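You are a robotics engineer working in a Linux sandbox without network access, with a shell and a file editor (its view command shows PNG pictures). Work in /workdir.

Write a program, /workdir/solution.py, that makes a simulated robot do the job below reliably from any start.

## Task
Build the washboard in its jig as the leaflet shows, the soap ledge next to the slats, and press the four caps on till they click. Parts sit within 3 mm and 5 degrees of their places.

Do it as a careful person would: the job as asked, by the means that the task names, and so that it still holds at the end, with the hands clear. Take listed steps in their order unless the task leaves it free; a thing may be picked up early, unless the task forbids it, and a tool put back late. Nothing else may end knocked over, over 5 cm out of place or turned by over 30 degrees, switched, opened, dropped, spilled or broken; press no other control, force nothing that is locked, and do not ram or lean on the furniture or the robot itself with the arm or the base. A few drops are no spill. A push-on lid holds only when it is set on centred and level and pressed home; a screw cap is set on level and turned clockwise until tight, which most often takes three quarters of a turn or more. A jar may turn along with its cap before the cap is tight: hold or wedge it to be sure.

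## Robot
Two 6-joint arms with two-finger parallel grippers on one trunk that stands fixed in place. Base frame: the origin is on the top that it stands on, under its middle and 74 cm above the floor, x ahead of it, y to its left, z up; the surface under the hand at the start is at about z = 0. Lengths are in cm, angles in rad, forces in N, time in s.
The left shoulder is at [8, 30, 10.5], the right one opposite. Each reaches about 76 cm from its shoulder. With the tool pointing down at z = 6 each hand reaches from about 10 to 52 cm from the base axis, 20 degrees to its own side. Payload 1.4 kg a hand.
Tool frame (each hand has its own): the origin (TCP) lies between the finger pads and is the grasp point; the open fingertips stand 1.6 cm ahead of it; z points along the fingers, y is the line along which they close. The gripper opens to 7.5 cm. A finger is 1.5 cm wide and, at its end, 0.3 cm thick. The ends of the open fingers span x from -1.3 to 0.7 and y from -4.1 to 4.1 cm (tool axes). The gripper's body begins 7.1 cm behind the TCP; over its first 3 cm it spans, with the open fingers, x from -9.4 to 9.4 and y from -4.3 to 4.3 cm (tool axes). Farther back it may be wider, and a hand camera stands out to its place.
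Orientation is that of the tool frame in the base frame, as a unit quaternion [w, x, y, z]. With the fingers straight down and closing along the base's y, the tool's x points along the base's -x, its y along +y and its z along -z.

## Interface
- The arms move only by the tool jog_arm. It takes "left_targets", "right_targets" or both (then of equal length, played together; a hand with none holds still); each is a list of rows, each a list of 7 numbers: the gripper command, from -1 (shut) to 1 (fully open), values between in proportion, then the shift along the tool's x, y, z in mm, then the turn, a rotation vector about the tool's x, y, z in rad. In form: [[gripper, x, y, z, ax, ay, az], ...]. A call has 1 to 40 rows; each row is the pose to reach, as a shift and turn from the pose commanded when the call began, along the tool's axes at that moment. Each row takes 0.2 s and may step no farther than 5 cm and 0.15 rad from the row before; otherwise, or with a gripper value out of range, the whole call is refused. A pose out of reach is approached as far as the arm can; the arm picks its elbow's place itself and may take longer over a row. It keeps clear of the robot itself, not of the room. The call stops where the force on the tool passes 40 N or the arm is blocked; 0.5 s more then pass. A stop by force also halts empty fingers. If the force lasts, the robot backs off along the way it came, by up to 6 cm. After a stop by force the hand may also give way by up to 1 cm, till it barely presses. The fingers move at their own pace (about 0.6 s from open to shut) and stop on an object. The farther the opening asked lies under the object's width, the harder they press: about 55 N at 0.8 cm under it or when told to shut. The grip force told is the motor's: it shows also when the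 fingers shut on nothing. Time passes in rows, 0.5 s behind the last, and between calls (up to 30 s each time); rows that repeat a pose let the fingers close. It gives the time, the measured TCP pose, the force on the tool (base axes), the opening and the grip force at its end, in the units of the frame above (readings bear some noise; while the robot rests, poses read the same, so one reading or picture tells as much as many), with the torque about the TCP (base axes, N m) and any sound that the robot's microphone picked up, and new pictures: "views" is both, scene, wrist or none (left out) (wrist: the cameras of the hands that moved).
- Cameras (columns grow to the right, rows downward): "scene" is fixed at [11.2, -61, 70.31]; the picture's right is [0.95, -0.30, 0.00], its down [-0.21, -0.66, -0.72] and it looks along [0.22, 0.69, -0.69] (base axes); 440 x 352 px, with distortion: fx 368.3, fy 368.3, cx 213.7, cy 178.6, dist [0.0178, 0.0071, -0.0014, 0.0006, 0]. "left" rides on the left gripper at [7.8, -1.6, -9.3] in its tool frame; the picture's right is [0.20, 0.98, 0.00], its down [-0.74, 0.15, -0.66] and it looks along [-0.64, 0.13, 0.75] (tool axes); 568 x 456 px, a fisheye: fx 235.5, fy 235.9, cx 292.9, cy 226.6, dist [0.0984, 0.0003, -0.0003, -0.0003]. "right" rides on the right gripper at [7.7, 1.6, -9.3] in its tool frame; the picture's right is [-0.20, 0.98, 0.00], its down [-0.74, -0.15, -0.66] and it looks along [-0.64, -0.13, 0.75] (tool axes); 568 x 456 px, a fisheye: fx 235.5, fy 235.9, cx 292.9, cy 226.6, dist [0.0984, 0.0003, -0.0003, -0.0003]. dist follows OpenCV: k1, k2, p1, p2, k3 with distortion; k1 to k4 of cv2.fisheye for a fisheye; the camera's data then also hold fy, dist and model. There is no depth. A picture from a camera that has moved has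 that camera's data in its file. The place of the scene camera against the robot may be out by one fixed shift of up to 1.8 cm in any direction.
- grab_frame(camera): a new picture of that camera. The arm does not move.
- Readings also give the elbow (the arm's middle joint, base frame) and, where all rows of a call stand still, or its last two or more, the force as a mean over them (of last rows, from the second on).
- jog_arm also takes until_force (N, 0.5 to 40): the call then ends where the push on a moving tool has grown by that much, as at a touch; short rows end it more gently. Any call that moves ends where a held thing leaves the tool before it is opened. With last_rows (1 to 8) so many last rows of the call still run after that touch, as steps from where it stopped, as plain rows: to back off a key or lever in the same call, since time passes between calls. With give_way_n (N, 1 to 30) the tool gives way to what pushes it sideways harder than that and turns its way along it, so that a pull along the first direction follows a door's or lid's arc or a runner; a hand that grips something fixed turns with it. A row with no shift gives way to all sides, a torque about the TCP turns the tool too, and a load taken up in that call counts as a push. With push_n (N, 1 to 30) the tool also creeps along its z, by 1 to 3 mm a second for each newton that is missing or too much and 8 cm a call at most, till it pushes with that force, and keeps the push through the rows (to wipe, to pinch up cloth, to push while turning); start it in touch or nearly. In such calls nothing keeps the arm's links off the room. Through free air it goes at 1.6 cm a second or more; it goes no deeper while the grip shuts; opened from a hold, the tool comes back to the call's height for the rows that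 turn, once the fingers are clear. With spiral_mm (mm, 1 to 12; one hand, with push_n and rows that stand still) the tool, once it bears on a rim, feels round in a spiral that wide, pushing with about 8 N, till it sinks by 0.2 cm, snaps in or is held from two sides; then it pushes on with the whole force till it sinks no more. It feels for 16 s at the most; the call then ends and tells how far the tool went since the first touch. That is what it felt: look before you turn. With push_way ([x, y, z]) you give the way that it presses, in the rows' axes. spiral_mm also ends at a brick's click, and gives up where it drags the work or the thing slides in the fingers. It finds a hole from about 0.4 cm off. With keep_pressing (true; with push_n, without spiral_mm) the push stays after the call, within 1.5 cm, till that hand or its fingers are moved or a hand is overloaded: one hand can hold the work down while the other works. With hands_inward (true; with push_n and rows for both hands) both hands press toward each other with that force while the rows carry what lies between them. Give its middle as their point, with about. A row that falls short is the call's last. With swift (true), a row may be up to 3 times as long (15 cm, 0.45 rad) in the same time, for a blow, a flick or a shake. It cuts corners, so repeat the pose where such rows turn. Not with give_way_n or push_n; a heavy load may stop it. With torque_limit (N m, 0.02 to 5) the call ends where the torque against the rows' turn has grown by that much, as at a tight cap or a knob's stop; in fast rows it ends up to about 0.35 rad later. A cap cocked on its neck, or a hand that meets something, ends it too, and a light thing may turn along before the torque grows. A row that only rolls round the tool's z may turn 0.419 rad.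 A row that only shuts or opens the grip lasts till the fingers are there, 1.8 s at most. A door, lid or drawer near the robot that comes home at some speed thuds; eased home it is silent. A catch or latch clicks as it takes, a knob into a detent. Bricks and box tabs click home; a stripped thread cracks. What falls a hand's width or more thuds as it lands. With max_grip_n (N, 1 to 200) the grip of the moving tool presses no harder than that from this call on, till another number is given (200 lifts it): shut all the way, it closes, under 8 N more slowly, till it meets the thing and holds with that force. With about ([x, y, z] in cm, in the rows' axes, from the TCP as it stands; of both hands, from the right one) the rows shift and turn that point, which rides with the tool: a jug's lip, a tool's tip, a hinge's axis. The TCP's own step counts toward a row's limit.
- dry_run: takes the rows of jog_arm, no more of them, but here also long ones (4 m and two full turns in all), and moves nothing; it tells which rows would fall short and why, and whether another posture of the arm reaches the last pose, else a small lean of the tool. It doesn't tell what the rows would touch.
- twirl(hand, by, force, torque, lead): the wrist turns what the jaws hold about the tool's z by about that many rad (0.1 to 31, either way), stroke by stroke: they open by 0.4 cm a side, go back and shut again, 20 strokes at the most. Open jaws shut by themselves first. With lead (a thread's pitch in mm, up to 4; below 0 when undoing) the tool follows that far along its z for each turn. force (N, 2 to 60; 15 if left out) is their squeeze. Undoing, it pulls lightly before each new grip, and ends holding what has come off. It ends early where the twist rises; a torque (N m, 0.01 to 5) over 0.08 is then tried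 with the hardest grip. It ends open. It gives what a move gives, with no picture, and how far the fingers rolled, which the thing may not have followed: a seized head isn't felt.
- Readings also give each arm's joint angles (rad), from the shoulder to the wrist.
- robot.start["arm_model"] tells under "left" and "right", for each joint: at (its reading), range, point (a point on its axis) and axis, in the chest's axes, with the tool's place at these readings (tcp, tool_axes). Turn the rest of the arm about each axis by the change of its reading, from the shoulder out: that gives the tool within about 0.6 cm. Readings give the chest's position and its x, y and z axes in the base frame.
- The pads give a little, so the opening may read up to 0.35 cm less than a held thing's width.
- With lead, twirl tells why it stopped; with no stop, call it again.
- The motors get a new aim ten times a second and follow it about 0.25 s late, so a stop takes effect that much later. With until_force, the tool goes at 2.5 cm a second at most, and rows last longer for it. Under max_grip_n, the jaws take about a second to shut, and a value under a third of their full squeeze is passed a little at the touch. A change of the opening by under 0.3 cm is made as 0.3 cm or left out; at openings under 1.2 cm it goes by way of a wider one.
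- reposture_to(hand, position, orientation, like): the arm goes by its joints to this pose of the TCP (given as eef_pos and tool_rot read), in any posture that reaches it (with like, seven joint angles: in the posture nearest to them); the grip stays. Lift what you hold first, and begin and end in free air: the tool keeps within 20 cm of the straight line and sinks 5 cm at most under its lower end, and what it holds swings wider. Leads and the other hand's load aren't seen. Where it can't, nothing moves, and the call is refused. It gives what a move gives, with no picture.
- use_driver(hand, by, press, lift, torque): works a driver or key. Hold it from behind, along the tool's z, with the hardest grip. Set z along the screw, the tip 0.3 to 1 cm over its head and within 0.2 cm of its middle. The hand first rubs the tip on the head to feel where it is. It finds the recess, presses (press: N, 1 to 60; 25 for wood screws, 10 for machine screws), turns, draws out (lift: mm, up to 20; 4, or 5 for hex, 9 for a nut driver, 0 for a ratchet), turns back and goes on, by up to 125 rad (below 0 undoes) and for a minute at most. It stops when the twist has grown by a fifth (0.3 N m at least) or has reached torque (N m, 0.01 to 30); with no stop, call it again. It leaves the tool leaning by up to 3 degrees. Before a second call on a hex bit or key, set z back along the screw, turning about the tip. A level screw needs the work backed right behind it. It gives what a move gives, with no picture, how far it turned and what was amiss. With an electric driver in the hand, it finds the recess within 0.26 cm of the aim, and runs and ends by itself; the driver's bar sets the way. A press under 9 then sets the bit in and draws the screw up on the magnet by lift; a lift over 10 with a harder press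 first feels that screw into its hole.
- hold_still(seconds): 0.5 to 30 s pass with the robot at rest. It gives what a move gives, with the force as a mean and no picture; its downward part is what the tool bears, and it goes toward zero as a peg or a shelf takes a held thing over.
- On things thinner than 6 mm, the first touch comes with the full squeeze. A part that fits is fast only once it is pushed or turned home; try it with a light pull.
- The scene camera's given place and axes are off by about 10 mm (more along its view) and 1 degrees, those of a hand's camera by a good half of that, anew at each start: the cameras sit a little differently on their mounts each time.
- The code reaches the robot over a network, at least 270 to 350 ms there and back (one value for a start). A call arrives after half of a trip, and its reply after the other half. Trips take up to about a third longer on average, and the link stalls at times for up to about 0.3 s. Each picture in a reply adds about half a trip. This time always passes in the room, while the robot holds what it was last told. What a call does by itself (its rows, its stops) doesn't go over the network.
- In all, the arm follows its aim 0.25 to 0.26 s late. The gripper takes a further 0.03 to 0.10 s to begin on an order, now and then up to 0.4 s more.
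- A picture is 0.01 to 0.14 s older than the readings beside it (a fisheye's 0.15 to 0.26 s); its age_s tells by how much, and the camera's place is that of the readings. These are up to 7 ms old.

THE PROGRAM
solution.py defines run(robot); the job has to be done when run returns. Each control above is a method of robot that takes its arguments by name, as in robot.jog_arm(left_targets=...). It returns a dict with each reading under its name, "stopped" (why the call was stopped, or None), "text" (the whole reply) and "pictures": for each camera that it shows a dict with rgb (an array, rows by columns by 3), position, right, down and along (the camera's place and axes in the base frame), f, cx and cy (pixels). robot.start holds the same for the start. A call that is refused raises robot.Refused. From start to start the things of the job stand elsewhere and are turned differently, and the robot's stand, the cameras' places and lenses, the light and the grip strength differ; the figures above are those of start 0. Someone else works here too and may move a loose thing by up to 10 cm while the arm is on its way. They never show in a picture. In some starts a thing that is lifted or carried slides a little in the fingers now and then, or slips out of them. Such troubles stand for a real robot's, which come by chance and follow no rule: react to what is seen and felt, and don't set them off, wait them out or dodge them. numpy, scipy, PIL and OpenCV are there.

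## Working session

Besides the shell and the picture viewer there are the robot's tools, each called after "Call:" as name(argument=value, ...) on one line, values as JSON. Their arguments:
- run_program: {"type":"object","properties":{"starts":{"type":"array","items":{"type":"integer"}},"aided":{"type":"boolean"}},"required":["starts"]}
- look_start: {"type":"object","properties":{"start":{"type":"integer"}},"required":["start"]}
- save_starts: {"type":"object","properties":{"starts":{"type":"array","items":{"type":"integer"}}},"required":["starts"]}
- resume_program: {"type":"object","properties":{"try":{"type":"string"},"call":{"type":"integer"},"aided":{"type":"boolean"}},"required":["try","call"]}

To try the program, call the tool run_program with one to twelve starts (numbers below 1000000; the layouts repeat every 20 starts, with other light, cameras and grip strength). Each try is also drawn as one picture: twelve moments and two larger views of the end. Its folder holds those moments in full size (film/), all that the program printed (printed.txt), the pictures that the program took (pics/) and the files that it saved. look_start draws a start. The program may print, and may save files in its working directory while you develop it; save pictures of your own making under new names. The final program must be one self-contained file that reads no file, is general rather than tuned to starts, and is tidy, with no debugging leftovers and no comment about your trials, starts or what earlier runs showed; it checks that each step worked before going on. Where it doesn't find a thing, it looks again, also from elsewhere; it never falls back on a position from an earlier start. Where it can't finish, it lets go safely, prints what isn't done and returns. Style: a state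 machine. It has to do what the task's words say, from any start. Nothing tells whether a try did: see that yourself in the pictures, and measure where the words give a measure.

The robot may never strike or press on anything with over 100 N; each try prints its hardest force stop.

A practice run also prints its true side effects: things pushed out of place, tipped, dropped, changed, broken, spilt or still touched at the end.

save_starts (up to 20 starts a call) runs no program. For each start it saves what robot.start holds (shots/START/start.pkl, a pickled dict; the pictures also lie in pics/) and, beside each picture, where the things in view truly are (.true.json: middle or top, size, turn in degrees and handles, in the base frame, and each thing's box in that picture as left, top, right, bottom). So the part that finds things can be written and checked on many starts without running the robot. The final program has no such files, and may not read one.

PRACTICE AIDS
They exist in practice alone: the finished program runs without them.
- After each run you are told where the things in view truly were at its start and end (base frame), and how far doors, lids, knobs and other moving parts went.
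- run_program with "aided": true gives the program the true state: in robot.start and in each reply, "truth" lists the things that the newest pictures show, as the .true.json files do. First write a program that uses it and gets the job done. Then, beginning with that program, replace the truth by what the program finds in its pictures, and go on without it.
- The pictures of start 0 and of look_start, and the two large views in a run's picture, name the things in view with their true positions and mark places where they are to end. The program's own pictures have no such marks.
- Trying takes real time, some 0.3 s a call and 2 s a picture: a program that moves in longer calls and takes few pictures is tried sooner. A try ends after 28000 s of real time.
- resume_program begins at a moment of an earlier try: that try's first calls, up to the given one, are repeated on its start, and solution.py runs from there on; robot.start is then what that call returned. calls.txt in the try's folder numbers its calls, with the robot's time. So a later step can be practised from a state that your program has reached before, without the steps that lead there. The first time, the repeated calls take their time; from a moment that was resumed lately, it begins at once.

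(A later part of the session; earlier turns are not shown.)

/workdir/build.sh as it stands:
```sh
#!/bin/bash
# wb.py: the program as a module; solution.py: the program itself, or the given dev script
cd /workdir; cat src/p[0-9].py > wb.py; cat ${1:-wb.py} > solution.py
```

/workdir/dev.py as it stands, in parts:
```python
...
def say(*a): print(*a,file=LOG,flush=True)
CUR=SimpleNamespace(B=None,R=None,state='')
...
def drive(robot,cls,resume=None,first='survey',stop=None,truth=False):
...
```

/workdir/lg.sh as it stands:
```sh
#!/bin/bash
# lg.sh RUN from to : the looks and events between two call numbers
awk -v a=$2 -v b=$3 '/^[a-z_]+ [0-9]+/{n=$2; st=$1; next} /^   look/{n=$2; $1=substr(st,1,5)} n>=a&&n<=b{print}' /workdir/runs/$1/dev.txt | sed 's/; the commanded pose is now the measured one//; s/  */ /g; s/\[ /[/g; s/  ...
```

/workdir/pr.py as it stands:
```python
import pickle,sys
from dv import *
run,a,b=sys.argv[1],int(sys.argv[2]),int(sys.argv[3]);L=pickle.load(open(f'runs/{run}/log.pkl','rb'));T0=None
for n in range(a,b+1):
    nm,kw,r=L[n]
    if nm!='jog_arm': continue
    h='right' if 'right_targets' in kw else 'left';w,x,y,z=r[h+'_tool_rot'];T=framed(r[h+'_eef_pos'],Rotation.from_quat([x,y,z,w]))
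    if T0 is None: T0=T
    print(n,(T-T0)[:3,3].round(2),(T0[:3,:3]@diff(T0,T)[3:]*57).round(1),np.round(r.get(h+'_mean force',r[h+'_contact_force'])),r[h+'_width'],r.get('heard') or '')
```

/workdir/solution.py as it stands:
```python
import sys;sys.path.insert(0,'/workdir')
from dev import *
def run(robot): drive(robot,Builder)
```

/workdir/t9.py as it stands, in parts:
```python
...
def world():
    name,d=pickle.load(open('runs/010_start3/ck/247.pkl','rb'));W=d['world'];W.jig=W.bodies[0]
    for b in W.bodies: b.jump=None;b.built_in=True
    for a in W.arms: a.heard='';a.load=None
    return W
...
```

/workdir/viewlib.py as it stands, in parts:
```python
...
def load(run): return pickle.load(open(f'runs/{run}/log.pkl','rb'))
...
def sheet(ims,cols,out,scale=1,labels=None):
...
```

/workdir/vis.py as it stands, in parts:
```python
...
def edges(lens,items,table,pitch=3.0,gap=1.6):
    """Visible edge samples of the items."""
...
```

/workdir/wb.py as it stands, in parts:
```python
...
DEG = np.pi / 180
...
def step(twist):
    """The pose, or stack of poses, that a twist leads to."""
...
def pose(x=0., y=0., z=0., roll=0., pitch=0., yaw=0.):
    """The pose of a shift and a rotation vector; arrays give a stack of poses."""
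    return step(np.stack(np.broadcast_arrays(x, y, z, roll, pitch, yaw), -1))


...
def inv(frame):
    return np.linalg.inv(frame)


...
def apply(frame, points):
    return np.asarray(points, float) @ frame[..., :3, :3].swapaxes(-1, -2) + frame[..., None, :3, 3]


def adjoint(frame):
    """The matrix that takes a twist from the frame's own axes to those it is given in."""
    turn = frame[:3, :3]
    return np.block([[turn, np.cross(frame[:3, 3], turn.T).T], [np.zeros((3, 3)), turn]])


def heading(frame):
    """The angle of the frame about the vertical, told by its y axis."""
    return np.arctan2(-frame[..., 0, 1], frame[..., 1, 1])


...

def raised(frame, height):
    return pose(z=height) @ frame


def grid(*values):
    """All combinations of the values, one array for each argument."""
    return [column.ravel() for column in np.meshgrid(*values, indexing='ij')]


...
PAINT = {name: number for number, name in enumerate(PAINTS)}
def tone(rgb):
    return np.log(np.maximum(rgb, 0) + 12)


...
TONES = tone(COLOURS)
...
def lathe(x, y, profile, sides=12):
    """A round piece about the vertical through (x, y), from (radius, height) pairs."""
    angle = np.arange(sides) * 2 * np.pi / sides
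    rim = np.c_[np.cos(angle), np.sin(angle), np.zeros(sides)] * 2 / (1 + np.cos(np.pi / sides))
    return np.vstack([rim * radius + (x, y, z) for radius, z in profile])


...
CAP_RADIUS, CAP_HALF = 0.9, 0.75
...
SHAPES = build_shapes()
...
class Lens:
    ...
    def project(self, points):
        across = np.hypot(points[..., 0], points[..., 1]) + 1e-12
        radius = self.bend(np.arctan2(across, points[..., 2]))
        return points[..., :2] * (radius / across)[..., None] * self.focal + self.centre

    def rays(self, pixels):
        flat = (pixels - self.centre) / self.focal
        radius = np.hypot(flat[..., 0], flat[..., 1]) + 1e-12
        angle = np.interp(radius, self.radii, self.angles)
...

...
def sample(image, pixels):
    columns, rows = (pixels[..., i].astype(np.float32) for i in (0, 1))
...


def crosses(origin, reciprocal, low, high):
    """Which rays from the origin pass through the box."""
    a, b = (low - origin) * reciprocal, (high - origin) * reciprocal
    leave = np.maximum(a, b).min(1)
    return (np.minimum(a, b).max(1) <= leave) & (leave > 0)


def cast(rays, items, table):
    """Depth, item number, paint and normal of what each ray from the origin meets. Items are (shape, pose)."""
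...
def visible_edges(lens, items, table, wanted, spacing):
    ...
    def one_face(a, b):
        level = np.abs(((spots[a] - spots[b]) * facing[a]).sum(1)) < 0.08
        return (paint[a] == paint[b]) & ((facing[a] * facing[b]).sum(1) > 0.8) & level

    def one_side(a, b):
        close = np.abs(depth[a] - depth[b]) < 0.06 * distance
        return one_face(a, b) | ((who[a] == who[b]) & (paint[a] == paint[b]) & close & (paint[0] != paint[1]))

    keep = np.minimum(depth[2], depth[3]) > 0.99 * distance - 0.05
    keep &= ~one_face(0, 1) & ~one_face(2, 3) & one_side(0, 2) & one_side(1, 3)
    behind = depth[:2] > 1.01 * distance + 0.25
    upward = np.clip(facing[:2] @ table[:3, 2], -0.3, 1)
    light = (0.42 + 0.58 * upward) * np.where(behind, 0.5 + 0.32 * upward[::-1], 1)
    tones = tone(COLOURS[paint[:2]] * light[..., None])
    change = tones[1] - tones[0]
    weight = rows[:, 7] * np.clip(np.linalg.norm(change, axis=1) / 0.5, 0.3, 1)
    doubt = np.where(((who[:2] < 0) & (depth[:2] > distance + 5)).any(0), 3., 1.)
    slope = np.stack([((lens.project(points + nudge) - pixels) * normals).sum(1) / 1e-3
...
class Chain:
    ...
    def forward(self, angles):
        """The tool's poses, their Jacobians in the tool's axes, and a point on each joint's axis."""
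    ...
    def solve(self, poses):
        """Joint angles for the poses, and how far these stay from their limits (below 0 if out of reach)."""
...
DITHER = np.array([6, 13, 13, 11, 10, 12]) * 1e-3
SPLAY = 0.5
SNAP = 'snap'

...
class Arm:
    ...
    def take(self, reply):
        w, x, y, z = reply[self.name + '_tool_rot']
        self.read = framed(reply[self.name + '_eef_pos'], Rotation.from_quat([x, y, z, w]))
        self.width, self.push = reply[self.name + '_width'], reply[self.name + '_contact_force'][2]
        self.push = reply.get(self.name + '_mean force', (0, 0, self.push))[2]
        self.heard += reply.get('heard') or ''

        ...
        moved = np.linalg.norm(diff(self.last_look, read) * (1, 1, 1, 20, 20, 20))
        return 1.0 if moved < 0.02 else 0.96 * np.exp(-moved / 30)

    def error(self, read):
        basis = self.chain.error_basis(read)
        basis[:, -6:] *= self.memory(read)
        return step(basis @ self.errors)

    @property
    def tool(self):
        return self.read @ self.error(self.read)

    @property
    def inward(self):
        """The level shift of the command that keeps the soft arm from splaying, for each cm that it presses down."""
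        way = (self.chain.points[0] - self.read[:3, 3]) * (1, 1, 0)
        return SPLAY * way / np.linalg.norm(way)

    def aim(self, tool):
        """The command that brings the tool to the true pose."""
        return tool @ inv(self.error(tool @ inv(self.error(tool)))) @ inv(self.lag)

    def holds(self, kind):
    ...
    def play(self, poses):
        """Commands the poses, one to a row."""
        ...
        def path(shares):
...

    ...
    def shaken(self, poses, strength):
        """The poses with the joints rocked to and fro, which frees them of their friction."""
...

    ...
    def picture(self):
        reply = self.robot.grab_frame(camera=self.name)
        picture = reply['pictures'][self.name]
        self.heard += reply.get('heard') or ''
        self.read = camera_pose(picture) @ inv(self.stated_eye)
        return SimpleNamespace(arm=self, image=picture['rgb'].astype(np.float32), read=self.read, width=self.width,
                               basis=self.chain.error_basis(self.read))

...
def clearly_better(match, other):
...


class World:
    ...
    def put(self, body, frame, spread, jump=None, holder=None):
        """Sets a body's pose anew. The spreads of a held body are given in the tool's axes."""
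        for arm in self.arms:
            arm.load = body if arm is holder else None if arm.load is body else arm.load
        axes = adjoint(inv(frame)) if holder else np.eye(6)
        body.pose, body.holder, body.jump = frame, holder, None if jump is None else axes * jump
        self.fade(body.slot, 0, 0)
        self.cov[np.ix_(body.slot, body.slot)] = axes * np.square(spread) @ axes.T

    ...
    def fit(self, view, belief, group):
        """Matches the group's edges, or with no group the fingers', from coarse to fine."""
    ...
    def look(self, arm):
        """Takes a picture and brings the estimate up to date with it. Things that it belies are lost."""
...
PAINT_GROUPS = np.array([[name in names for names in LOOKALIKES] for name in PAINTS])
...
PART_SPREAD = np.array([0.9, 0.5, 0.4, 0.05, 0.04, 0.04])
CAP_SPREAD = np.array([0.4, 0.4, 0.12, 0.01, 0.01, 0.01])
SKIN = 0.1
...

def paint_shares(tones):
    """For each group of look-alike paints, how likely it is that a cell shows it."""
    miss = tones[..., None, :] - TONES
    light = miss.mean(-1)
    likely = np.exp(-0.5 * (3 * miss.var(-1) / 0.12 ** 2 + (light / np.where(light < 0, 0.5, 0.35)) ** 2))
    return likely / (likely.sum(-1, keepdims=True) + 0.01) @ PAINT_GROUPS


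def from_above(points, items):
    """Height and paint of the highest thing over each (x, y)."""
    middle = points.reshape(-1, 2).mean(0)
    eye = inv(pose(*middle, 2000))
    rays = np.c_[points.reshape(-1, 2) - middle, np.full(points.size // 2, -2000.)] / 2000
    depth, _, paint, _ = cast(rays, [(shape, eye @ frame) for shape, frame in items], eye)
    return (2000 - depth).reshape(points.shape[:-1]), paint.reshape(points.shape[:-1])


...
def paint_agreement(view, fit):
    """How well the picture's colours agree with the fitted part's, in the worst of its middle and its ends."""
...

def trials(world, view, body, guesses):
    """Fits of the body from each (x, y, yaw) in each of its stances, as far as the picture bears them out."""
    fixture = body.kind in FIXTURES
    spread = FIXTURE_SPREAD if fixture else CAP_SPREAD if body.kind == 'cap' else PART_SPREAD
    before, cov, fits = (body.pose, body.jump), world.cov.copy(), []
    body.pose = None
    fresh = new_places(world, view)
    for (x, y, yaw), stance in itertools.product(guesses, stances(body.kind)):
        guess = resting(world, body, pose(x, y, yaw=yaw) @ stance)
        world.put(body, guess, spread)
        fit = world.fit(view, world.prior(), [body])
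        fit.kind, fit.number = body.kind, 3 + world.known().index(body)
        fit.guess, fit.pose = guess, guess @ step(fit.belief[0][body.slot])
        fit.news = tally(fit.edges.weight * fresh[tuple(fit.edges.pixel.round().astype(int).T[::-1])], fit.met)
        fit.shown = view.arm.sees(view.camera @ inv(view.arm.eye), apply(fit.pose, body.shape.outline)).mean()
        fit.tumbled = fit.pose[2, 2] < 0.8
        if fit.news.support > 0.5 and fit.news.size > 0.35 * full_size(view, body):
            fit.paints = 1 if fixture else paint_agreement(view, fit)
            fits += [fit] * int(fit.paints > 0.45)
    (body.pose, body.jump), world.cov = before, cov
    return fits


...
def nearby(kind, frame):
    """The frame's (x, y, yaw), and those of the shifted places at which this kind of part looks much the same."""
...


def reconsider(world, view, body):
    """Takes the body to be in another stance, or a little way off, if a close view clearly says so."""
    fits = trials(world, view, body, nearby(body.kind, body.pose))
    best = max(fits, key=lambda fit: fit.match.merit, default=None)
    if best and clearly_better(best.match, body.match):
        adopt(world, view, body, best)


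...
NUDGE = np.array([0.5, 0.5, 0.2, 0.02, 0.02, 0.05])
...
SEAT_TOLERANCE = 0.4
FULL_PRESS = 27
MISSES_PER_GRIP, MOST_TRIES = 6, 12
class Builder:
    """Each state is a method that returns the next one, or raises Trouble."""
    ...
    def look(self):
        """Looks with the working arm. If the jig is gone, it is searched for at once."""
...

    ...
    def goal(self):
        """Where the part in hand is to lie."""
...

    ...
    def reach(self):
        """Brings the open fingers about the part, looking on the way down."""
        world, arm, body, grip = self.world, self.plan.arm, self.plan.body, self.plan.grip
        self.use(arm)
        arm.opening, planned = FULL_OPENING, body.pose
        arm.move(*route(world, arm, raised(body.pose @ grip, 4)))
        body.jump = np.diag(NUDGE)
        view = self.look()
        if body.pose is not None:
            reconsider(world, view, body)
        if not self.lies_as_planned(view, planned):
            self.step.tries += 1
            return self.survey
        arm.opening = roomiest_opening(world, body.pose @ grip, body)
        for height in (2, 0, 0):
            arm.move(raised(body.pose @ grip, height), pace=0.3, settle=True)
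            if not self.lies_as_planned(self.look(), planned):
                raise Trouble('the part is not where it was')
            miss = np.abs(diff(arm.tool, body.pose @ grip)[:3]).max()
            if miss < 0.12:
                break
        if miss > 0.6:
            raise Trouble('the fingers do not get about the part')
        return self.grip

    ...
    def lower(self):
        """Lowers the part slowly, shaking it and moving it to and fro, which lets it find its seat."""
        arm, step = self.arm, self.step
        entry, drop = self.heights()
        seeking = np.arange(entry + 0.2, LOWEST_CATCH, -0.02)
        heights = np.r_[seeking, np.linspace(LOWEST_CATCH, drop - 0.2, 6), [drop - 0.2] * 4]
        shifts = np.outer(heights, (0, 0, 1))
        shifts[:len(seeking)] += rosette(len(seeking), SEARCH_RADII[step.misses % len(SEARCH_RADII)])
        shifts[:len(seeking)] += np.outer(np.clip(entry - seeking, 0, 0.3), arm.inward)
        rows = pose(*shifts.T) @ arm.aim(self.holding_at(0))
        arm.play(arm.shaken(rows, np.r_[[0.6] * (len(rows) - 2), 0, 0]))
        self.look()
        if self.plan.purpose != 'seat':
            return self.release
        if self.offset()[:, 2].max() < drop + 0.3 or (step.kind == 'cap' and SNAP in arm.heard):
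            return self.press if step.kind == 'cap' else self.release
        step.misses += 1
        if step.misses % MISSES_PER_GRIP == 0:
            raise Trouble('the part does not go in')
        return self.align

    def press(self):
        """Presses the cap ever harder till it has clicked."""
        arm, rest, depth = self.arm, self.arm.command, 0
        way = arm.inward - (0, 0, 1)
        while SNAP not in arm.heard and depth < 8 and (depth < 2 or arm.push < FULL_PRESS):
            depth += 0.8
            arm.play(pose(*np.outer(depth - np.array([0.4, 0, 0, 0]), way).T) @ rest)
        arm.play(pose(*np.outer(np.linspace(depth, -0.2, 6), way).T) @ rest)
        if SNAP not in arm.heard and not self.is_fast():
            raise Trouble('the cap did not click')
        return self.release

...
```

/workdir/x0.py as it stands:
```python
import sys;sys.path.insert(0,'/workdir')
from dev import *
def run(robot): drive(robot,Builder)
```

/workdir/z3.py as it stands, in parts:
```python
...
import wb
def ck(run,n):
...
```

```bash
cd /workdir && cat > ed.py <<'EOF'
class F:
    def __init__(s,n): s.n=n if '.' in n else f'src/{n}.py';s.p=open(s.n).read()
    def rep(s,a,b):
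        assert s.p.count(a)==1,(s.p.count(a),a)
        s.p=s.p.replace(a,b);open(s.n,'w').write(s.p);return s
    def span(s,a,b,new):
        i=s.p.index(a);j=s.p.index(b,i+1);s.p=s.p[:i]+new+s.p[j:];open(s.n,'w').write(s.p);return s
EOF
python - <<'EOF'
from ed import F
f=F('p4')
f.rep("SPLAY = 0.5\n","STIFFNESS = np.array([80, 80, 80, 10, 10, 10]) * 100.\n")
f.span("    @property\n    def inward","    def aim",'''    @property
    def give(self):
        """The twist by which the command must lead the soft arm for each N with which it presses straight down."""
        jacobian = self.chain.forward(self.chain.solve(self.read)[0])[1][0]
        return jacobian / STIFFNESS @ jacobian[:3].T @ -self.read[2, :3]

''')
f.rep("""        self.width, self.push = reply[self.name + '_width'], reply[self.name + '_contact_force'][2]
        self.push = reply.get(self.name + '_mean force', (0, 0, self.push))[2]
""","""        self.width = reply[self.name + '_width']
""")
f=F('p7')
f.rep("""        shifts[:len(seeking)] += np.outer(np.clip(entry - seeking, 0, 0.3), arm.inward)
""","""        splay = arm.read[:3, :3] @ arm.give[:3]
        shifts[:len(seeking), :2] += np.outer(np.clip(seeking - entry, -0.3, 0), splay[:2] / splay[2])
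""")
f.span("        arm, rest, depth = ","        if SNAP not in arm.heard and not",'''        arm, rest, give, force = self.arm, self.arm.command, self.arm.give, 0
        while SNAP not in arm.heard and force < FULL_PRESS:
            arm.play(arm.shaken(rest @ step(np.outer(force + np.array([1, 2, 2, 2, 2, 2]), give)), np.full(6, 0.6)))
            force += 2
        arm.play(rest @ step(np.outer(np.linspace(force, -0.4, 8), give)))
''')
f.rep("FULL_PRESS = 27","FULL_PRESS = 26")
EOF
cat > x2.py <<'EOF'
import sys;sys.path.insert(0,'/workdir')
from dev import *
def run(robot): drive(robot,Builder,resume=('017_start1',287),stop=lambda B,s:s=='check')
EOF
./build.sh x2.py
```

```text
(no output)
```

Call:
resume_program(try="017_start1", call=287)

```text
start 1: the program ran to its end; ended at 834 s after 6 calls; force stops 0; side effects: none; picture: runs/018_start1/film.png
truly, at the start (base frame, cm): notched stile middle [36.2, 20.9, 3.3], turned -93.0 degrees; cover strip middle [36.5, 26.0, 2.1], turned -93.0 degrees; notched stile middle [35.6, 10.5, 3.3], turned -93.0 degrees; cover strip middle [35.9, 15.7, 2.1], turned -93.0 degrees; ribbed slat middle [25.5, -28.9, 2.4], turned -93.0 degrees; ribbed slat middle [29.9, -29.1, 2.4], turned -93.0 degrees; ribbed slat middle [34.3, -29.4, 2.4], turned -93.0 degrees; ribbed slat middle [38.7, -29.6, 2.4], turned -93.0 degrees; ribbed slat middle [43.1, -29.8, 2.4], turned -93.0 degrees; name board middle [49.4, -30.2, 2.4], turned -93.0 degrees; stud cap middle [26.5, -41.8, 1.6], turned 87.0 degrees; stud cap middle [31.5, -42.0, 1.6], turned 87.0 degrees; stud cap middle [35.5, -41.2, 1.6], turned -38.0 degrees; stud cap middle [44.3, -49.6, 0.9], turned 143.0 degrees; stile board middle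 [36.1, 18.3, 0.8], turned -93.0 degrees; teal t-shirt middle [32.2, -69.9, 3.5], its own corners (two of the hem, then the upper outer ends) [[34.7, -75.9, 0.1], [29.9, -70.8, 0.1], [33.3, -59.3, 0.1], [36.1, -67.5, 0.1]], the middle of its top edge [34.3, -68.3, 7.7], 17% lying open
truly, at the end (base frame, cm): notched stile middle [38.5, 0.3, 3.5], turned -90.0 degrees; cover strip middle [39.7, 0.4, 3.9], turned -90.0 degrees; notched stile middle [38.5, -14.4, 3.5], turned -90.0 degrees; cover strip middle [39.7, -14.3, 3.9], turned -90.0 degrees; ribbed slat middle [33.9, -6.9, 3.4], turned -90.0 degrees; ribbed slat middle [39.9, -6.9, 3.4], turned -90.0 degrees; ribbed slat middle [42.9, -6.9, 3.4], turned -90.0 degrees; ribbed slat middle [36.9, -7.1, 3.4], turned -90.0 degrees; ribbed slat middle [30.8, -7.0, 3.4], turned -90.0 degrees; name board middle [47.3, -7.0, 3.4], turned -90.0 degrees; stud cap middle [26.7, -41.6, 1.6], turned 86.0 degrees; stud cap middle [31.6, -41.9, 1.6], turned 87.0 degrees; stud cap middle [51.3, 0.3, 5.1], turned -33.0 degrees; stud cap middle [44.3, -49.6, 0.9], turned 143.0 degrees; washboard jig middle [38.5, -7.0, 1.3], turned -90.0 degrees; washboard leaflet middle [65.2, -9.3, 13.3], turned -90.0 degrees
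```

```bash
cd /workdir && python pr.py 018_start1 1 3; cat > t10.py <<'EOF'
"""replays the first look of each cap reach and lists the stance scores"""
import sys,glob,os
from z3 import *
class R1:
    def __init__(s,r): s.r=r
    def grab_frame(s,camera): return s.r
def cases(runs,kind='cap'):
    for run in runs:
        L=pickle.load(open(f'runs/{run}/log.pkl','rb'))
        for l in open(f'runs/{run}/dev.txt'):
            if l.startswith('reach'):
                n=int(l.split()[1]);B=ck(run,n)
                if B.plan.body.kind!=kind: continue
                for b in B.world.bodies: b.shape=SHAPES[b.kind]
                m=n+1
                while L[m][0]!='grab_frame':
                    for a in B.world.arms: a.take(L[m][2])
                    m+=1
                arm=B.plan.arm;arm.robot=R1(L[m][2]);B.plan.body.jump=np.diag(NUDGE)
                yield run,m,B,B.world.look(arm)
if __name__=='__main__':
  for run,m,B,view in cases(sys.argv[1:]):
    b=B.plan.body
    if b.pose is None: continue
    fits=trials(B.world,view,b,nearby('cap',b.pose));s=''
    for nm,sel in (('up',lambda f:f.pose[2,2]>.8),('down',lambda f:f.pose[2,2]<-.8),('side',lambda f:abs(f.pose[2,2])<.8)):
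        fs=sorted(filter(sel,fits),key=lambda f:-f.match.merit)
        if fs: f=fs[0];s+=' %s %.1f/%d p%.2f'%(nm,f.match.merit,f.match.size,f.paints)+(' %d'%(heading(f.pose)/DEG) if nm=='side' else '')
    print(run[4:],m,'cur %.0f %.1f'%(b.pose[2,2],b.match.merit),s)
EOF
python t10.py 017_start1 017_start17 017_start19 017_start0
```

```text
1 [0. 0. 0.] [-0.  0. -0.] [12.  9.  6.] 1.63 
2 [-0.05 -0.02 -0.27] [-0.1  0.1 -0. ] [-6. -3.  1.] 1.63 snap
3 [-0.05  0.   -0.18] [-0.2  0.1 -0.2] [-5. -3. -2.] 1.63 
start1 272 cur 1 9.8  up 9.8/37 p0.56 down 2.2/51 p0.54 side 5.2/34 p0.56 -150
start1 315 cur 1 10.1  up 10.7/37 p0.59 down 3.9/50 p0.56 side 3.1/37 p0.59 -149
start1 347 cur 1 11.7  up 11.3/40 p0.69 down 2.9/57 p0.66 side 4.4/36 p0.69 -149
start1 368 cur 1 12.5  up 12.5/46 p0.65 down 4.9/60 p0.62 side 4.7/36 p0.66 -179
start1 391 cur 1 3.0  up 4.4/37 p0.60 side 3.8/28 p0.67 59
start1 446 cur 1 3.0  up 2.9/37 p0.59 side 11.9/53 p0.64 59
start1 448 cur 0 1.6  up -0.7/32 p0.68 side 1.6/29 p0.72 -120
start1 469 cur 1 12.8  up 12.8/44 p0.63 down 6.1/59 p0.61 side 3.4/35 p0.64 -179
start17 239 cur 1 10.5  up 10.4/37 p0.52 down 3.2/51 p0.51 side 2.9/52 p0.51 0
start17 259 cur 1 8.9  up 11.8/46 p0.46 side 2.0/32 p0.53 150
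start17 289 cur 1 9.8  side 3.6/32 p0.45 -149
start17 313 cur 1 9.3 
start17 325 cur 1 8.6 
start17 372 cur 1 7.9 
start17 423 cur 1 9.3 
start17 472 cur 1 9.8 
start17 525 cur 1 8.1 
start17 576 cur 1 8.4 
start19 307 cur 1 12.3  up 12.3/43 p0.76 down 5.2/57 p0.74 side 2.6/30 p0.76 -179
start19 327 cur 1 6.0  up 6.6/37 p0.58 down -2.3/47 p0.56 side -0.4/20 p0.65 -120
start19 339 cur 1 6.1  up 7.1/34 p0.62 side -0.8/28 p0.65 59
start19 390 cur 1 9.0  up 9.3/38 p0.53 down 2.9/53 p0.50 side 0.7/26 p0.53 118
start19 421 cur 1 11.9  up 11.9/41 p0.74 down 5.1/55 p0.72 side 4.9/35 p0.74 -150
start19 443 cur 1 11.1  up 11.1/36 p0.74 down 2.5/49 p0.72 side 4.5/32 p0.74 179
start19 464 cur 1 1.1  up 1.1/38 p0.59 down -3.8/48 p0.57 side 5.2/31 p0.64 -90
start19 467 cur -0 0.1  up 1.1/26 p0.62 side 1.8/31 p0.66 -90
start19 491 cur 1 10.8  up 12.2/43 p0.76 down 5.1/55 p0.74 side 3.8/33 p0.75 179
start0 269 cur 1 10.4  up 10.1/32 p0.79 down 3.2/48 p0.77 side 2.2/33 p0.79 -150
start0 291 cur 1 7.7  up 9.2/35 p0.64 down 1.7/46 p0.61 side 2.6/46 p0.66 -30
start0 340 cur 1 11.4  up 11.4/41 p0.75 down 5.3/54 p0.73 side 4.4/37 p0.75 179
start0 370 cur 1 9.4  up 9.4/33 p0.80 down 3.9/48 p0.78 side 2.1/53 p0.79 30
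start0 392 cur 1 9.2  up 9.2/37 p0.73 down 0.8/51 p0.72 side 3.0/37 p0.73 -150
start0 415 cur 1 10.3  up 10.3/33 p0.76 down 3.0/48 p0.74 side 1.7/33 p0.76 -150
```

```bash
cd /workdir && python - <<'EOF'
from ed import F
f=F('p1')
f.rep('''def raised(frame, height):''','''def level_axes(frame):
    """The matrix that takes a twist to the frame's own axes from level ones of the same heading."""
    return adjoint(inv(frame) @ pose(*frame[:3, 3], yaw=heading(frame)))


def raised(frame, height):''')
f=F('p2')
f.rep('''def crosses(origin''','''def paint_odds(tones):
    """For each paint, how likely it is that a tone shows it, in light or shade."""
    miss = tones[..., None, :] - TONES
    light = miss.mean(-1)
    likely = np.exp(-0.5 * (3 * miss.var(-1) / 0.12 ** 2 + (light / np.where(light < 0, 0.5, 0.35)) ** 2))
    return likely / (likely.sum(-1, keepdims=True) + 0.01)


def balanced(rgb):
    """The picture without its colour cast, which is told by the paints that come nearest to its colours."""
    tones, tint = tone(rgb[::8, ::8].reshape(-1, 3).astype(float)), np.zeros(3)
    for _ in range(5):
        odds = paint_odds(tones - tint)
        tint = (odds.sum(1) @ tones - odds.sum(0) @ TONES) / (odds.sum() + 1)
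        tint -= tint.mean()
    return (rgb * np.exp(-tint)).astype(np.float32)


def crosses(origin''')
f=F('p4')
f.rep("image=picture['rgb'].astype(np.float32)","image=balanced(picture['rgb'])")
f=F('p5')
f.span("def paint_shares","def from_above",'''def paint_shares(tones):
    return paint_odds(tones) @ PAINT_GROUPS


''')
f.rep("""The spreads of a held body are given in the tool's axes.""","""The spreads are given in level axes, or in the tool's if the body is held.""")
f.rep("axes = adjoint(inv(frame)) if holder else np.eye(6)","axes = np.eye(6) if frame is None else adjoint(inv(frame)) if holder else level_axes(frame)")
f.rep("CAP_SPREAD = np.array([0.4, 0.4, 0.12, 0.01, 0.01, 0.01])","CAP_SPREAD = np.array([0.4, 0.4, 0.12, 0.01, 0.01, 0.15])")
f.rep('''def trials(world''','''def hole_agreement(view, frame):
    """How well the picture bears out that the end of a cap which faces the camera is open, or that it is shut."""
    local = inv(view.camera) @ frame
    underside = local[:3, 2] @ local[:3, 3] / np.linalg.norm(local[:3, 3])
    rings = lathe(0, 0, [(radius, -CAP_HALF if underside > 0 else 0.65) for radius in (0.15, 0.6)])
    middle, rim = sample(view.image, view.arm.lens.project(apply(local, rings))[None]).mean(2).reshape(2, -1)
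    dark = np.clip((0.85 - middle.min() / np.median(rim)) / 0.25, 0, 1)
    return 1 - abs(dark - (underside > 0)) * np.clip(3 * abs(underside) - 1, 0, 1)


def trials(world''')
f.rep("""            fit.paints = 1 if fixture else paint_agreement(view, fit)
""","""            fit.paints = 1 if fixture else paint_agreement(view, fit)
            fit.paints *= hole_agreement(view, fit.pose) if body.kind == 'cap' else 1
""")
f.rep("""    if best and clearly_better(best.match, body.match):
""","""    belied = body.kind == 'cap' and hole_agreement(view, body.pose) < 0.5
    if best and (belied or clearly_better(best.match, body.match)):
""")
f=F('p7')
f.rep("body.jump = np.diag(NUDGE)","body.jump = level_axes(body.pose) * NUDGE")
f=F('t10.py')
f.rep("np.diag(NUDGE)","level_axes(B.plan.body.pose)*NUDGE")
f.rep("'cur %.0f %.1f'%(b.pose[2,2],b.match.merit)","'cur %.0f %.1f h%.1f'%(b.pose[2,2],b.match.merit,hole_agreement(view,b.pose))")
EOF
./build.sh x0.py; python t10.py 017_start1 017_start17 017_start19 | grep -v "^start17 [45]"
```

```text
start1 272 cur 1 9.8 h1.0  up 10.1/38 p0.53 side 1.9/32 p0.50 147
start1 315 cur 1 10.1 h1.0  up 10.7/37 p0.51 side 3.4/44 p0.50 -152
start1 347 cur 1 11.7 h1.0  up 11.3/40 p0.65 side 3.4/38 p0.63 -151
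start1 368 cur 1 12.5 h1.0  up 12.5/46 p0.61 side 3.1/44 p0.60 -177
start1 391 cur 1 3.0 h1.0  up 4.5/37 p0.56 side 4.9/32 p0.64 59
start1 446 cur 1 2.2 h1.0  up 2.9/36 p0.52 side 11.6/53 p0.51 59
start1 448 cur 0 1.6 h1.0  up -0.8/32 p0.64 side 1.8/14 p0.70 -28
start1 469 cur 1 12.8 h1.0  up 12.9/44 p0.57 side 3.0/34 p0.55 -153
start17 239 cur 1 10.5 h1.0  up 10.4/37 p0.68 side 6.0/36 p0.66 -177
start17 259 cur 1 8.9 h1.0  up 11.7/46 p0.55 side 3.5/42 p0.53 150
start17 289 cur 1 9.8 h1.0  up 9.6/34 p0.58 side 4.5/38 p0.55 -150
start17 313 cur 1 9.3 h0.0  down 13.1/52 p0.56 side 1.3/28 p0.57 91
start17 325 cur 1 8.6 h0.0  down 12.1/51 p0.52 side 0.1/29 p0.52 -92
start17 372 cur 1 7.9 h0.0  down 12.6/50 p0.53 side 1.6/43 p0.50 -155
start19 307 cur 1 12.3 h1.0  up 12.3/43 p0.75 side 3.1/30 p0.74 120
start19 327 cur 1 6.0 h1.0  up 6.8/37 p0.55 side 1.5/27 p0.62 57
start19 339 cur 1 6.6 h1.0  up 7.1/34 p0.57 side 1.3/30 p0.58 87
start19 390 cur 1 9.0 h1.0  up 9.2/38 p0.47 side 2.9/29 p0.50 86
start19 421 cur 1 11.9 h1.0  up 11.9/41 p0.73 side 5.3/42 p0.71 -154
start19 443 cur 1 11.1 h1.0  up 11.1/36 p0.74 side 4.8/38 p0.72 -176
start19 464 cur 1 1.1 h1.0  up 0.5/38 p0.57 side 4.0/29 p0.61 -88
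start19 467 cur -0 0.2 h1.0  up 1.1/26 p0.64 side 2.8/30 p0.66 -91
start19 491 cur 1 9.9 h1.0  up 12.2/43 p0.76 side 3.0/35 p0.74 177
```

```bash
cd /workdir && cat > t11.py <<'EOF'
from t10 import *
want=[int(a) for a in sys.argv[2:]];ims=[]
for run,m,B,view in cases([sys.argv[1]]):
    if m not in want: continue
    b=B.plan.body;fits=trials(B.world,view,b,nearby('cap',b.pose))
    for sel in (lambda f:f.pose[2,2]>.8,lambda f:abs(f.pose[2,2])<.8):
        f=max(filter(sel,fits),key=lambda f:f.match.merit);c=f.edges.pixel.mean(0).astype(int);h=25;k=6
        im=cv2.resize(np.clip(view.image,0,255).astype(np.uint8)[c[1]-h:c[1]+h,c[0]-h:c[0]+h],None,fx=k,fy=k,interpolation=cv2.INTER_CUBIC)
        for p,t in zip(f.edges.pixel,f.met): cv2.circle(im,tuple((((p-c+h)+.5)*k-.5).round().astype(int).tolist()),2,(0,255,0) if t>.5 else (255,0,0),-1)
        ims.append(im)
sheet(ims,4,'v/a.png',1)
EOF
python t11.py 017_start1 391 448
```

```text
(no output)
```

View /workdir/v/a.png

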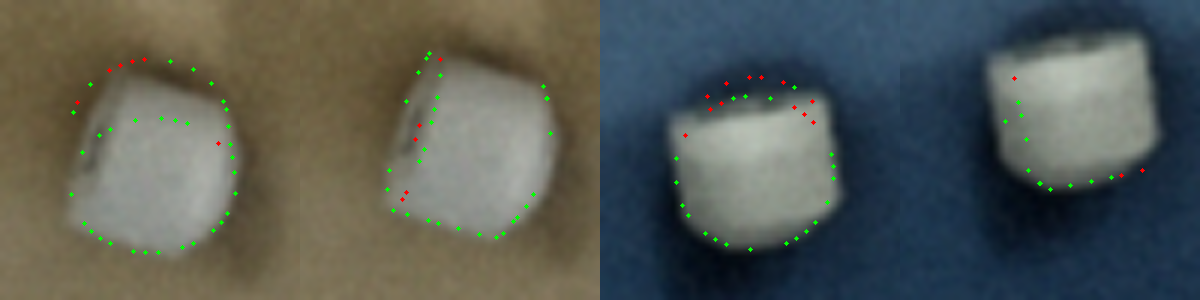

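```bash
cd /workdir && python - <<'EOF'
from ed import F
f=F('p2')
f.rep("""    keep = np.minimum(depth[2], depth[3]) > 0.99 * distance - 0.05
""","""    keep = (depth[2:] > 0.99 * distance - np.where(who[2:] == item, 0.3, 0.05)).all(0)
""")
f=F('p5')
f.span("def hole_agreement","def trials",'''def likeness(view, fit):
    """How much better the fitted cap, shaded and with its hole, explains its pixels than the ground about it does."""
    lens, middle = view.arm.lens, fit.items[fit.number][1][:3, 3]
    offsets = np.c_[tuple(grid(*[np.linspace(-2, 2, 45)] * 2))]
    pixels = lens.project(middle) + offsets * lens.focal / np.linalg.norm(middle)
    _, who, paint, normal = cast(lens.rays(pixels), fit.items, inv(view.camera))
    tones, own = tone(sample(view.image, pixels[None]))[0], who == fit.number
    ground, tones = tones[np.hypot(*offsets.T) > 1.45][::3], tones[own]
    basis, light = np.c_[normal[own], np.ones(len(tones))], tones.mean(1) + 0.6 * (paint[own] != PAINT['white'])
    shading = basis @ np.linalg.lstsq(basis, light, rcond=None)[0]
    as_cap = np.exp(-0.5 * (((light - shading) / 0.1) ** 2 + 3 * tones.var(1) / 0.1 ** 2))
    as_ground = np.exp(-0.5 * ((tones[:, None] - ground) ** 2).sum(2) / 0.1 ** 2).mean(1)
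    return np.log((as_cap + 0.02) / (as_ground + 0.02)).sum() / 10


''')
f.rep("""            fit.paints *= hole_agreement(view, fit.pose) if body.kind == 'cap' else 1
""","")
f.rep("""    belied = body.kind == 'cap' and hole_agreement(view, body.pose) < 0.5
    if best and (belied or clearly_better(best.match, body.match)):
""","""    if best and clearly_better(best.match, body.match):
""")
f.rep("fit.paints > 0.45","fit.paints > (0.3 if body.kind == 'cap' else 0.45)")
f=F('t10.py')
f.rep("'cur %.0f %.1f h%.1f'%(b.pose[2,2],b.match.merit,hole_agreement(view,b.pose))","'cur %.0f'%(b.pose[2,2])")
f.rep("key=lambda f:-f.match.merit","key=lambda f:-likeness(view,f)")
f.rep("' %s %.1f/%d p%.2f'%(nm,f.match.merit,f.match.size,f.paints)","' %s %.1f/%d L%.0f'%(nm,f.match.merit,f.match.size,likeness(view,f))")
EOF
./build.sh x0.py; python t10.py 017_start1 017_start17 017_start19 | grep -v "^start17 [45]"
```

```text
start1 272 cur 1  up 12.6/47 L140 down 5.2/61 L122 side 2.6/42 L120 -153
start1 315 cur 1  up 13.6/46 L125 down 7.4/61 L109 side 3.1/43 L107 -153
start1 347 cur 1  up 12.5/44 L142 down 3.8/60 L124 side 3.8/44 L125 -151
start1 368 cur 1  up 12.5/46 L144 down 5.4/61 L129 side 3.1/44 L127 -177
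start1 391 cur 1  up 4.8/40 L89 side 3.3/34 L99 -119
start1 446 cur 1  up 2.7/43 L108 side 10.8/42 L122 -120
start1 448 cur 0  up -0.1/36 L94 side 2.4/42 L99 61
start1 469 cur 1  up 12.9/44 L140 down 6.0/59 L125 side 4.7/41 L118 -178
start17 239 cur 1  up 11.0/39 L142 down 4.4/52 L125 side 4.1/40 L119 -152
start17 259 cur 1  up 11.7/46 L96 down 3.1/60 L75 side 1.7/44 L84 150
start17 289 cur 1  up 11.1/41 L135 down 4.2/56 L119 side 4.2/43 L119 -149
start17 313 cur 1  up 10.3/44 L80 down 13.8/54 L95 side 0.8/40 L64 179
start17 325 cur 1  up 9.4/42 L83 down 12.7/53 L104 side -0.1/38 L74 -178
start17 372 cur 1  up 8.9/45 L118 down 15.8/58 L133 side -1.5/44 L93 -173
start19 307 cur 1  up 12.3/43 L145 down 5.1/57 L128 side 3.9/40 L127 -177
start19 327 cur 1  up 8.7/46 L83 down 0.6/57 L63 side 0.2/32 L74 61
start19 339 cur 1  up 9.1/43 L91 down -0.7/54 L71 side 0.7/35 L80 87
start19 390 cur 1  up 10.4/41 L82 down 2.3/55 L70 side 1.2/40 L73 154
start19 421 cur 1  up 11.9/41 L146 down 5.1/55 L128 side 5.3/42 L133 -154
start19 443 cur 1  up 13.5/44 L146 down 4.8/58 L129 side 6.9/41 L128 -177
start19 464 cur 1  up 0.5/45 L90 down -5.0/54 L76 side 3.9/39 L118 -88
start19 467 cur -0  up 0.8/30 L42 side 4.8/38 L61 -90
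start19 491 cur 1  up 12.2/43 L141 down 5.1/55 L123 side 3.9/40 L118 176
```

```bash
cd /workdir && cat > t12.py <<'EOF'
from t10 import *
for runs,want in (('017_start1',(391,446,448)),('017_start19',(464,467))):
  for run,m,B,view in cases([runs]):
    if m not in want: continue
    b=B.plan.body;fits=trials(B.world,view,b,nearby('cap',b.pose))
    fits.sort(key=lambda f:-likeness(view,f)-2*f.match.merit)
    print(m,'tool heading %.0f'%(heading(view.read)/DEG),' | '.join('%s m%.1f L%.0f'%('up' if f.pose[2,2]>.8 else 'down' if f.pose[2,2]<-.8 else int(heading(f.pose)/DEG),f.match.merit,likeness(view,f)) for f in fits[:5]))
EOF
python t12.py
```

```text
391 tool heading 2 59 m7.0 L97 | -119 m3.3 L99 | up m4.8 L89 | 154 m1.0 L90 | -91 m0.3 L88
446 tool heading 31 -120 m10.8 L122 | 59 m11.6 L120 | 154 m7.5 L114 | up m2.7 L108 | -144 m2.1 L102
448 tool heading 61 61 m2.4 L99 | -120 m4.1 L89 | up m-0.1 L94 | 87 m-0.6 L89 | -59 m-1.6 L85
464 tool heading 60 -88 m3.9 L118 | 179 m-0.7 L104 | -118 m-0.6 L102 | 91 m0.8 L99 | -150 m2.6 L91
467 tool heading -90 -90 m4.8 L61 | 95 m3.6 L56 | up m0.8 L42 | -29 m0.5 L41 | 151 m-0.4 L41
```

```bash
cd /workdir && python - <<'EOF'
from ed import F
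f=F('p5')
f.span("    basis, light = np.c_[normal[own]","    as_ground",'''    normal, white = normal[own], paint[own] == PAINT['white']
    basis = np.c_[normal, np.ones(len(normal)), np.abs(normal @ frame[:3, 2]) > 0.5]
    dimmer = basis @ np.linalg.lstsq(basis[white], tones[white].mean(1), rcond=None)[0] - tones.mean(1)
    miss = np.where(white, dimmer, np.minimum(dimmer - 0.3, 0))
    as_cap = np.exp(-0.5 * (miss ** 2 + 3 * tones.var(1)) / 0.08 ** 2)
''')
f.rep("    lens, middle = view.arm.lens, fit.items[fit.number][1][:3, 3]\n","    lens, frame = view.arm.lens, fit.items[fit.number][1]\n")
f.rep("lens.project(middle) + offsets * lens.focal / np.linalg.norm(middle)","lens.project(frame[:3, 3]) + offsets * lens.focal / np.linalg.norm(frame[:3, 3])")
EOF
./build.sh x0.py; python t12.py; python t10.py 017_start17 017_start19 | grep -v "^start17 [45]" | sed 's/ [-0-9.]*\/[0-9]* / /g' | cut -d' ' -f2,6- | tr '\n' ';'
```

```text
391 tool heading 2 59 m7.0 L93 | -119 m3.3 L91 | up m4.8 L78 | -91 m0.3 L79 | 154 m1.0 L76
446 tool heading 31 59 m11.6 L113 | -120 m10.8 L114 | 154 m7.5 L103 | up m2.7 L99 | -144 m2.1 L90
448 tool heading 61 -120 m4.1 L88 | 61 m2.4 L89 | up m-0.1 L84 | 87 m-0.6 L76 | -29 m-0.4 L73
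464 tool heading 60 -88 m3.9 L109 | 179 m-0.7 L92 | 91 m0.8 L85 | -118 m-0.6 L86 | -150 m2.6 L79
467 tool heading -90 -90 m4.8 L61 | 95 m3.6 L53 | -29 m0.5 L35 | 151 m-0.4 L30 | up m0.8 L25
239 up L134 down L117 side L111 -90;259 up L84 down L63 side L73 125;289 up L125 down L108 side L107 -149;313 up L61 down L93 side L47 115;325 up L65 down L100 side L54 -116;372 up L105 down L128 side L75 -91;307 up L138 down L121 side L116 121;327 up L71 down L50 side L64 61;339 up L80 down L61 side L70 87;390 up L69 down L59 side L61 -90;421 up L138 down L120 side L122 -154;443 up L138 down L119 side L114 -177;464 up L77 down L62 side L109 -88;467 up L25 side L61 -90;491 up L132 down L115 side L109 118;
```

```bash
cd /workdir && python - <<'EOF'
from ed import F
f=F('p5')
f.rep("""        fit.tumbled = fit.pose[2, 2] < 0.8
""","")
f.span("            fit.paints = 1 if fixture","    (body.pose, body.jump), world.cov = before",'''            fit.paints = 1 if fixture else paint_agreement(view, fit)
            if body.kind == 'cap':
                fit.paints = min(1, 1.5 * fit.paints)
                fit.news.merit = fit.match.merit = fit.match.merit + likeness(view, fit)
            fits += [fit] * int(fit.paints > 0.45)
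''')
f.rep("(as_ground + 0.02)).sum() / 10","(as_ground + 0.02)).sum() / 20")
f.rep("""    if best and clearly_better(best.match, body.match):
""","""    same = [fit.match for fit in fits if fit.pose[:3, 2] @ body.pose[:3, 2] > 0.9]
    if best and all(clearly_better(best.match, match) for match in (same if body.kind == 'cap' else [body.match])):
""")
f.rep("best = min(fits, key=lambda fit: (fit.tumbled, -fit.news.merit * fit.paints), default=None)","best = max(fits, key=lambda fit: fit.news.merit * (1 if fit.kind == 'cap' else fit.paints), default=None)")
EOF
./build.sh x0.py; cat > lw.py <<'EOF'
"""lowers per grip"""
import sys,glob,re
for d in sorted(glob.glob(f'runs/{sys.argv[1]}*')):
    out=[]
    for l in open(d+'/dev.txt'):
        if l.startswith('=='):
            m=re.match(r'== (?:the )?(.*) (left|right) (seat|relay|tip) at',l);nm=''.join(w[0] for w in m[1].split()[:-1])+m[1].split()[-1][:4];out.append([nm+('' if m[3]=='seat' else '>'+m[3][0])+m[2][0].upper(),0])
        if l.startswith('lower'): out[-1][1]+=1
    print(d[5:],' '.join(f'{a}:{b}' for a,b in out if b!=1 or '>' in a))
EOF
python lw.py 017; ./lg.sh 017_start19 338 372 | grep -v "^reach" | cut -c1-105;
```

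```text
017_start0 rstilL:4 s2R:2 flcap>rR:1 flcapL:7 flcapL:3
017_start1 nboarR:2 s1R:2 s2R:2 s3R:0 s5R:0 flcapR:2 flcapR:3 nrcapR:7 nrcapR:0 nrcap>tR:1
017_start17 flcap>rR:1 flcapL:2 frcapR:0 frcapR:7 frcapR:7 frcapR:7 frcapR:7 frcapR:7 frcapR:7
017_start19 rstilL:2 lstilL:3 s1R:0 s1R:0 lstriL:5 flcap>rR:1 flcapL:0 flcapL:7 nrcapR:0 nrcap>tR:1
carry 346 l cap n22 s.62 off [-32.64 -10.29 -2.88 1.28 1.62 .02] G [-.09 .05 .08 .91 1.63 -.01] j291 s.64
carry 348 l cap n25 s.65 off [.04 -.23 2.54 .05 -.33 -0.] G [-.09 .05 .08 .91 1.63 -.01] j162 s.69
align 350 l cap n24 s.64 off [.19 .06 1.34 .05 -.41 -0.] G [-.09 .05 .08 .91 1.63 -.01] j189 s.64
align 352 l cap n26 s.54 off [.04 .06 1.19 .15 .09 0.] G [-.09 .05 .08 .91 1.63 -.01] j189 s.65
lower 354 l cap n26 s.59 off [.47 -.25 .95 -.78 -1.33 .01] G [-.09 .05 .08 .91 1.63 -.01] j176 s.66
align 356 l cap n22 s.62 off [.05 .02 1.31 -.11 .06 -0.] G [-.09 .05 .08 .91 1.63 -.01] j191 s.65
lower 358 l cap n22 s.60 off [.51 -.29 .95 -.65 -1.52 .01] G [-.09 .05 .08 .91 1.63 -.01] j170 s.66
align 360 l cap n27 s.60 off [-.06 -.11 1.28 -.01 .1 -0.] G [-.09 .05 .08 .91 1.63 -.01] j174 s.68
lower 362 l cap n23 s.59 off [.47 -.28 .96 -.62 -1.45 .01] G [-.09 .05 .08 .91 1.63 -.01] j176 s.65
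align 364 l cap n25 s.61 off [-.13 -.1 1.03 .22 .07 0.] G [-.09 .05 .08 .91 1.63 -.01] j180 s.65
lower 366 l cap n23 s.57 off [.56 -.21 .98 -.88 -1.71 .01] G [-.09 .05 .08 .91 1.63 -.01] j183 s.68
align 368 l cap n24 s.70 off [.09 -.01 1.49 -.11 -.28 0.] G [-.09 .05 .08 .91 1.63 -.01] j184 s.65
lower 370 l cap n26 s.56 off [.44 -.2 .96 -.92 -1.57 .01] G [-.09 .05 .08 .91 1.63 -.01] j184 s.67
align 372 l cap n23 s.57 off [.17 .01 1.27 -.04 -.1 0.] G [-.09 .05 .08 .91 1.63 -.01] j185 s.65
```

```bash
cd /workdir && cat > x2.py <<'EOF'
import sys;sys.path.insert(0,'/workdir')
from dev import *
import dev
def tr(s):
    T={}
    for t in CUR.R.truth: T.setdefault(t['name'],[]).append(np.array(t['centre']))
    g=s.goal()[:3,3]
    cap=min(T['stud cap'],key=lambda c:np.linalg.norm(c-g));st=min(T['notched stile'],key=lambda c:abs(c[1]-g[1]))
    return (cap-st-(12.8,0,1.55)).round(2)
class B2(Builder):
    def lower(s):
        arm=s.arm;play=arm.play;s.look();say('START true',tr(s))
        def p(rows):
            for i in range(0,len(rows),2):
                play(rows[i:i+2]);arm.picture();say('  row',i+1,'cmd',((rows[i+1]+rows[i])/2-rows[-1])[:3,3].round(2),'true',tr(s))
        arm.play=p
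        Builder.lower(s);del arm.play
def run(robot): drive(robot,B2,resume=('017_start19',356))
EOF
./build.sh x2.py; python - <<'EOF'
import json;t=json.load(open('/workdir/shots/19/pics/000_scene.true.json')) if 0 else None
EOF
grep -o '"centre": [^]]*]' shots/19/pics/*right*.true.json | head -2
```

```text
"centre": [36.1, 28.1, 3.3]
"centre": [35.5, 33.2, 2.1]
```

Call:
resume_program(try="017_start19", call=356, aided=true)

```text
start 19: the program ran to its end; ended at 1083 s after 42 calls; force stops 0; side effects: wash cap is still touched; picture: runs/019_start19/film.png
truly, at the start (base frame, cm): notched stile middle [36.1, 28.1, 3.3], turned -83.0 degrees; cover strip middle [35.5, 33.2, 2.1], turned -83.0 degrees; notched stile middle [37.4, 17.7, 3.3], turned -83.0 degrees; cover strip middle [36.8, 22.9, 2.1], turned -83.0 degrees; ribbed slat middle [26.2, -25.0, 2.4], turned -90.0 degrees; ribbed slat middle [30.6, -25.0, 2.4], turned -90.0 degrees; ribbed slat middle [35.0, -25.0, 2.4], turned -90.0 degrees; ribbed slat middle [39.4, -25.0, 2.4], turned -90.0 degrees; ribbed slat middle [43.8, -25.0, 2.4], turned -90.0 degrees; name board middle [50.1, -25.0, 2.4], turned -90.0 degrees; stud cap middle [27.8, -37.8, 1.6], turned 90.0 degrees; stud cap middle [32.8, -37.8, 1.6], turned 90.0 degrees; stud cap middle [37.8, -37.8, 1.6], turned 90.0 degrees; stud cap middle [47.2, -40.8, 0.9], turned -10.0 degrees; slat board middle [38.8, -28.0, 0.8], turned -90.0 degrees; stile board middle [36.4, 25.5, 0.8], turned -83.0 degrees
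truly, at the end (base frame, cm): notched stile middle [38.6, 5.3, 3.5], turned -90.0 degrees; cover strip middle [39.8, 5.3, 3.9], turned -90.0 degrees; notched stile middle [38.5, -9.3, 3.5], turned -90.0 degrees; cover strip middle [39.7, -9.4, 3.9], turned -90.0 degrees; ribbed slat middle [36.9, -2.0, 3.4], turned -90.0 degrees; ribbed slat middle [39.9, -1.9, 3.4], turned -90.0 degrees; ribbed slat middle [33.8, -1.9, 3.4], turned -90.0 degrees; ribbed slat middle [42.8, -1.9, 3.4], turned -90.0 degrees; ribbed slat middle [30.9, -1.9, 3.4], turned -90.0 degrees; name board middle [47.3, -2.0, 3.4], turned -90.0 degrees; stud cap middle [52.0, 5.2, 5.9], turned 88.0 degrees; stud cap middle [32.8, -37.8, 1.6], turned 90.0 degrees; stud cap middle [37.8, -37.8, 1.6], turned 90.0 degrees; stud cap middle [47.2, -40.8, 0.9], turned -10.0 degrees; washboard leaflet middle [64.8, -2.0, 13.3], turned -90.0 degrees; washboard jig middle [38.5, -2.0, 1.3], turned -90.0 degrees
```

```bash
cd /workdir && sed 's/  */ /g; s/\[ /[/g' runs/019_start19/dev.txt | cut -c1-100
```

```text
lower 356 
 look 357 l cap n25 s0.62 off [0.04 0.04 1.31 -0.11 0.06 -0. ] G [-0.09 0.05 0.08 0.91 1.63 -0.01] j
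START true [0.2 0.2 1.25]
 row 1 cmd [0.12 0.03 1.19] true [0.7 0. 1.75]
 row 3 cmd [0.25 0.16 1.15] true [0.7 0. 1.35]
 row 5 cmd [-0.05 -0.11 1.11] true [0.5 0.1 1.15]
 row 7 cmd [-0.02 -0.3 1.07] true [0.3 -0.2 1.05]
 row 9 cmd [-0.06 0.11 1.03] true [0.2 0.1 1.25]
 row 11 cmd [-0.23 0.19 0.99] true [0.2 0.1 1.35]
 row 13 cmd [0.1 0. 0.95] true [0.6 -0.2 1.75]
 row 15 cmd [0.24 0.1 0.91] true [0.4 0. 1.35]
 row 17 cmd [-0.14 -0.06 0.87] true [0.4 0. 1.25]
 row 19 cmd [-0.19 -0.23 0.83] true [0.4 -0.3 1.45]
 row 21 cmd [-0.13 0.17 0.79] true [0.2 0. 0.95]
 row 23 cmd [-0.28 0.31 0.75] true [0.2 0.2 1.15]
 row 25 cmd [-0.02 0.02 0.71] true [0.7 -0.2 1.75]
 row 27 cmd [0.15 0.06 0.67] true [0.5 -0.1 0.85]
 row 29 cmd [-0.25 0.01 0.63] true [0.3 0.1 0.85]
 row 31 cmd [0. 0. 0.54] true [0.5 -0.1 0.95]
 row 33 cmd [0. 0. 0.3] true [0.6 -0.1 0.95]
 row 35 cmd [0. 0. 0.06] true [0.6 -0.1 0.85]
 row 37 cmd [0. 0. 0.] true [0.6 -0.1 0.85]
 row 39 cmd [0. 0. 0.] true [0.6 -0.1 0.85]
 look 398 l cap n28 s0.64 off [0.46 -0.26 0.96 -0.74 -1.65 0.01] G [-0.09 0.05 0.08 0.91 1.63 -0.01]
```

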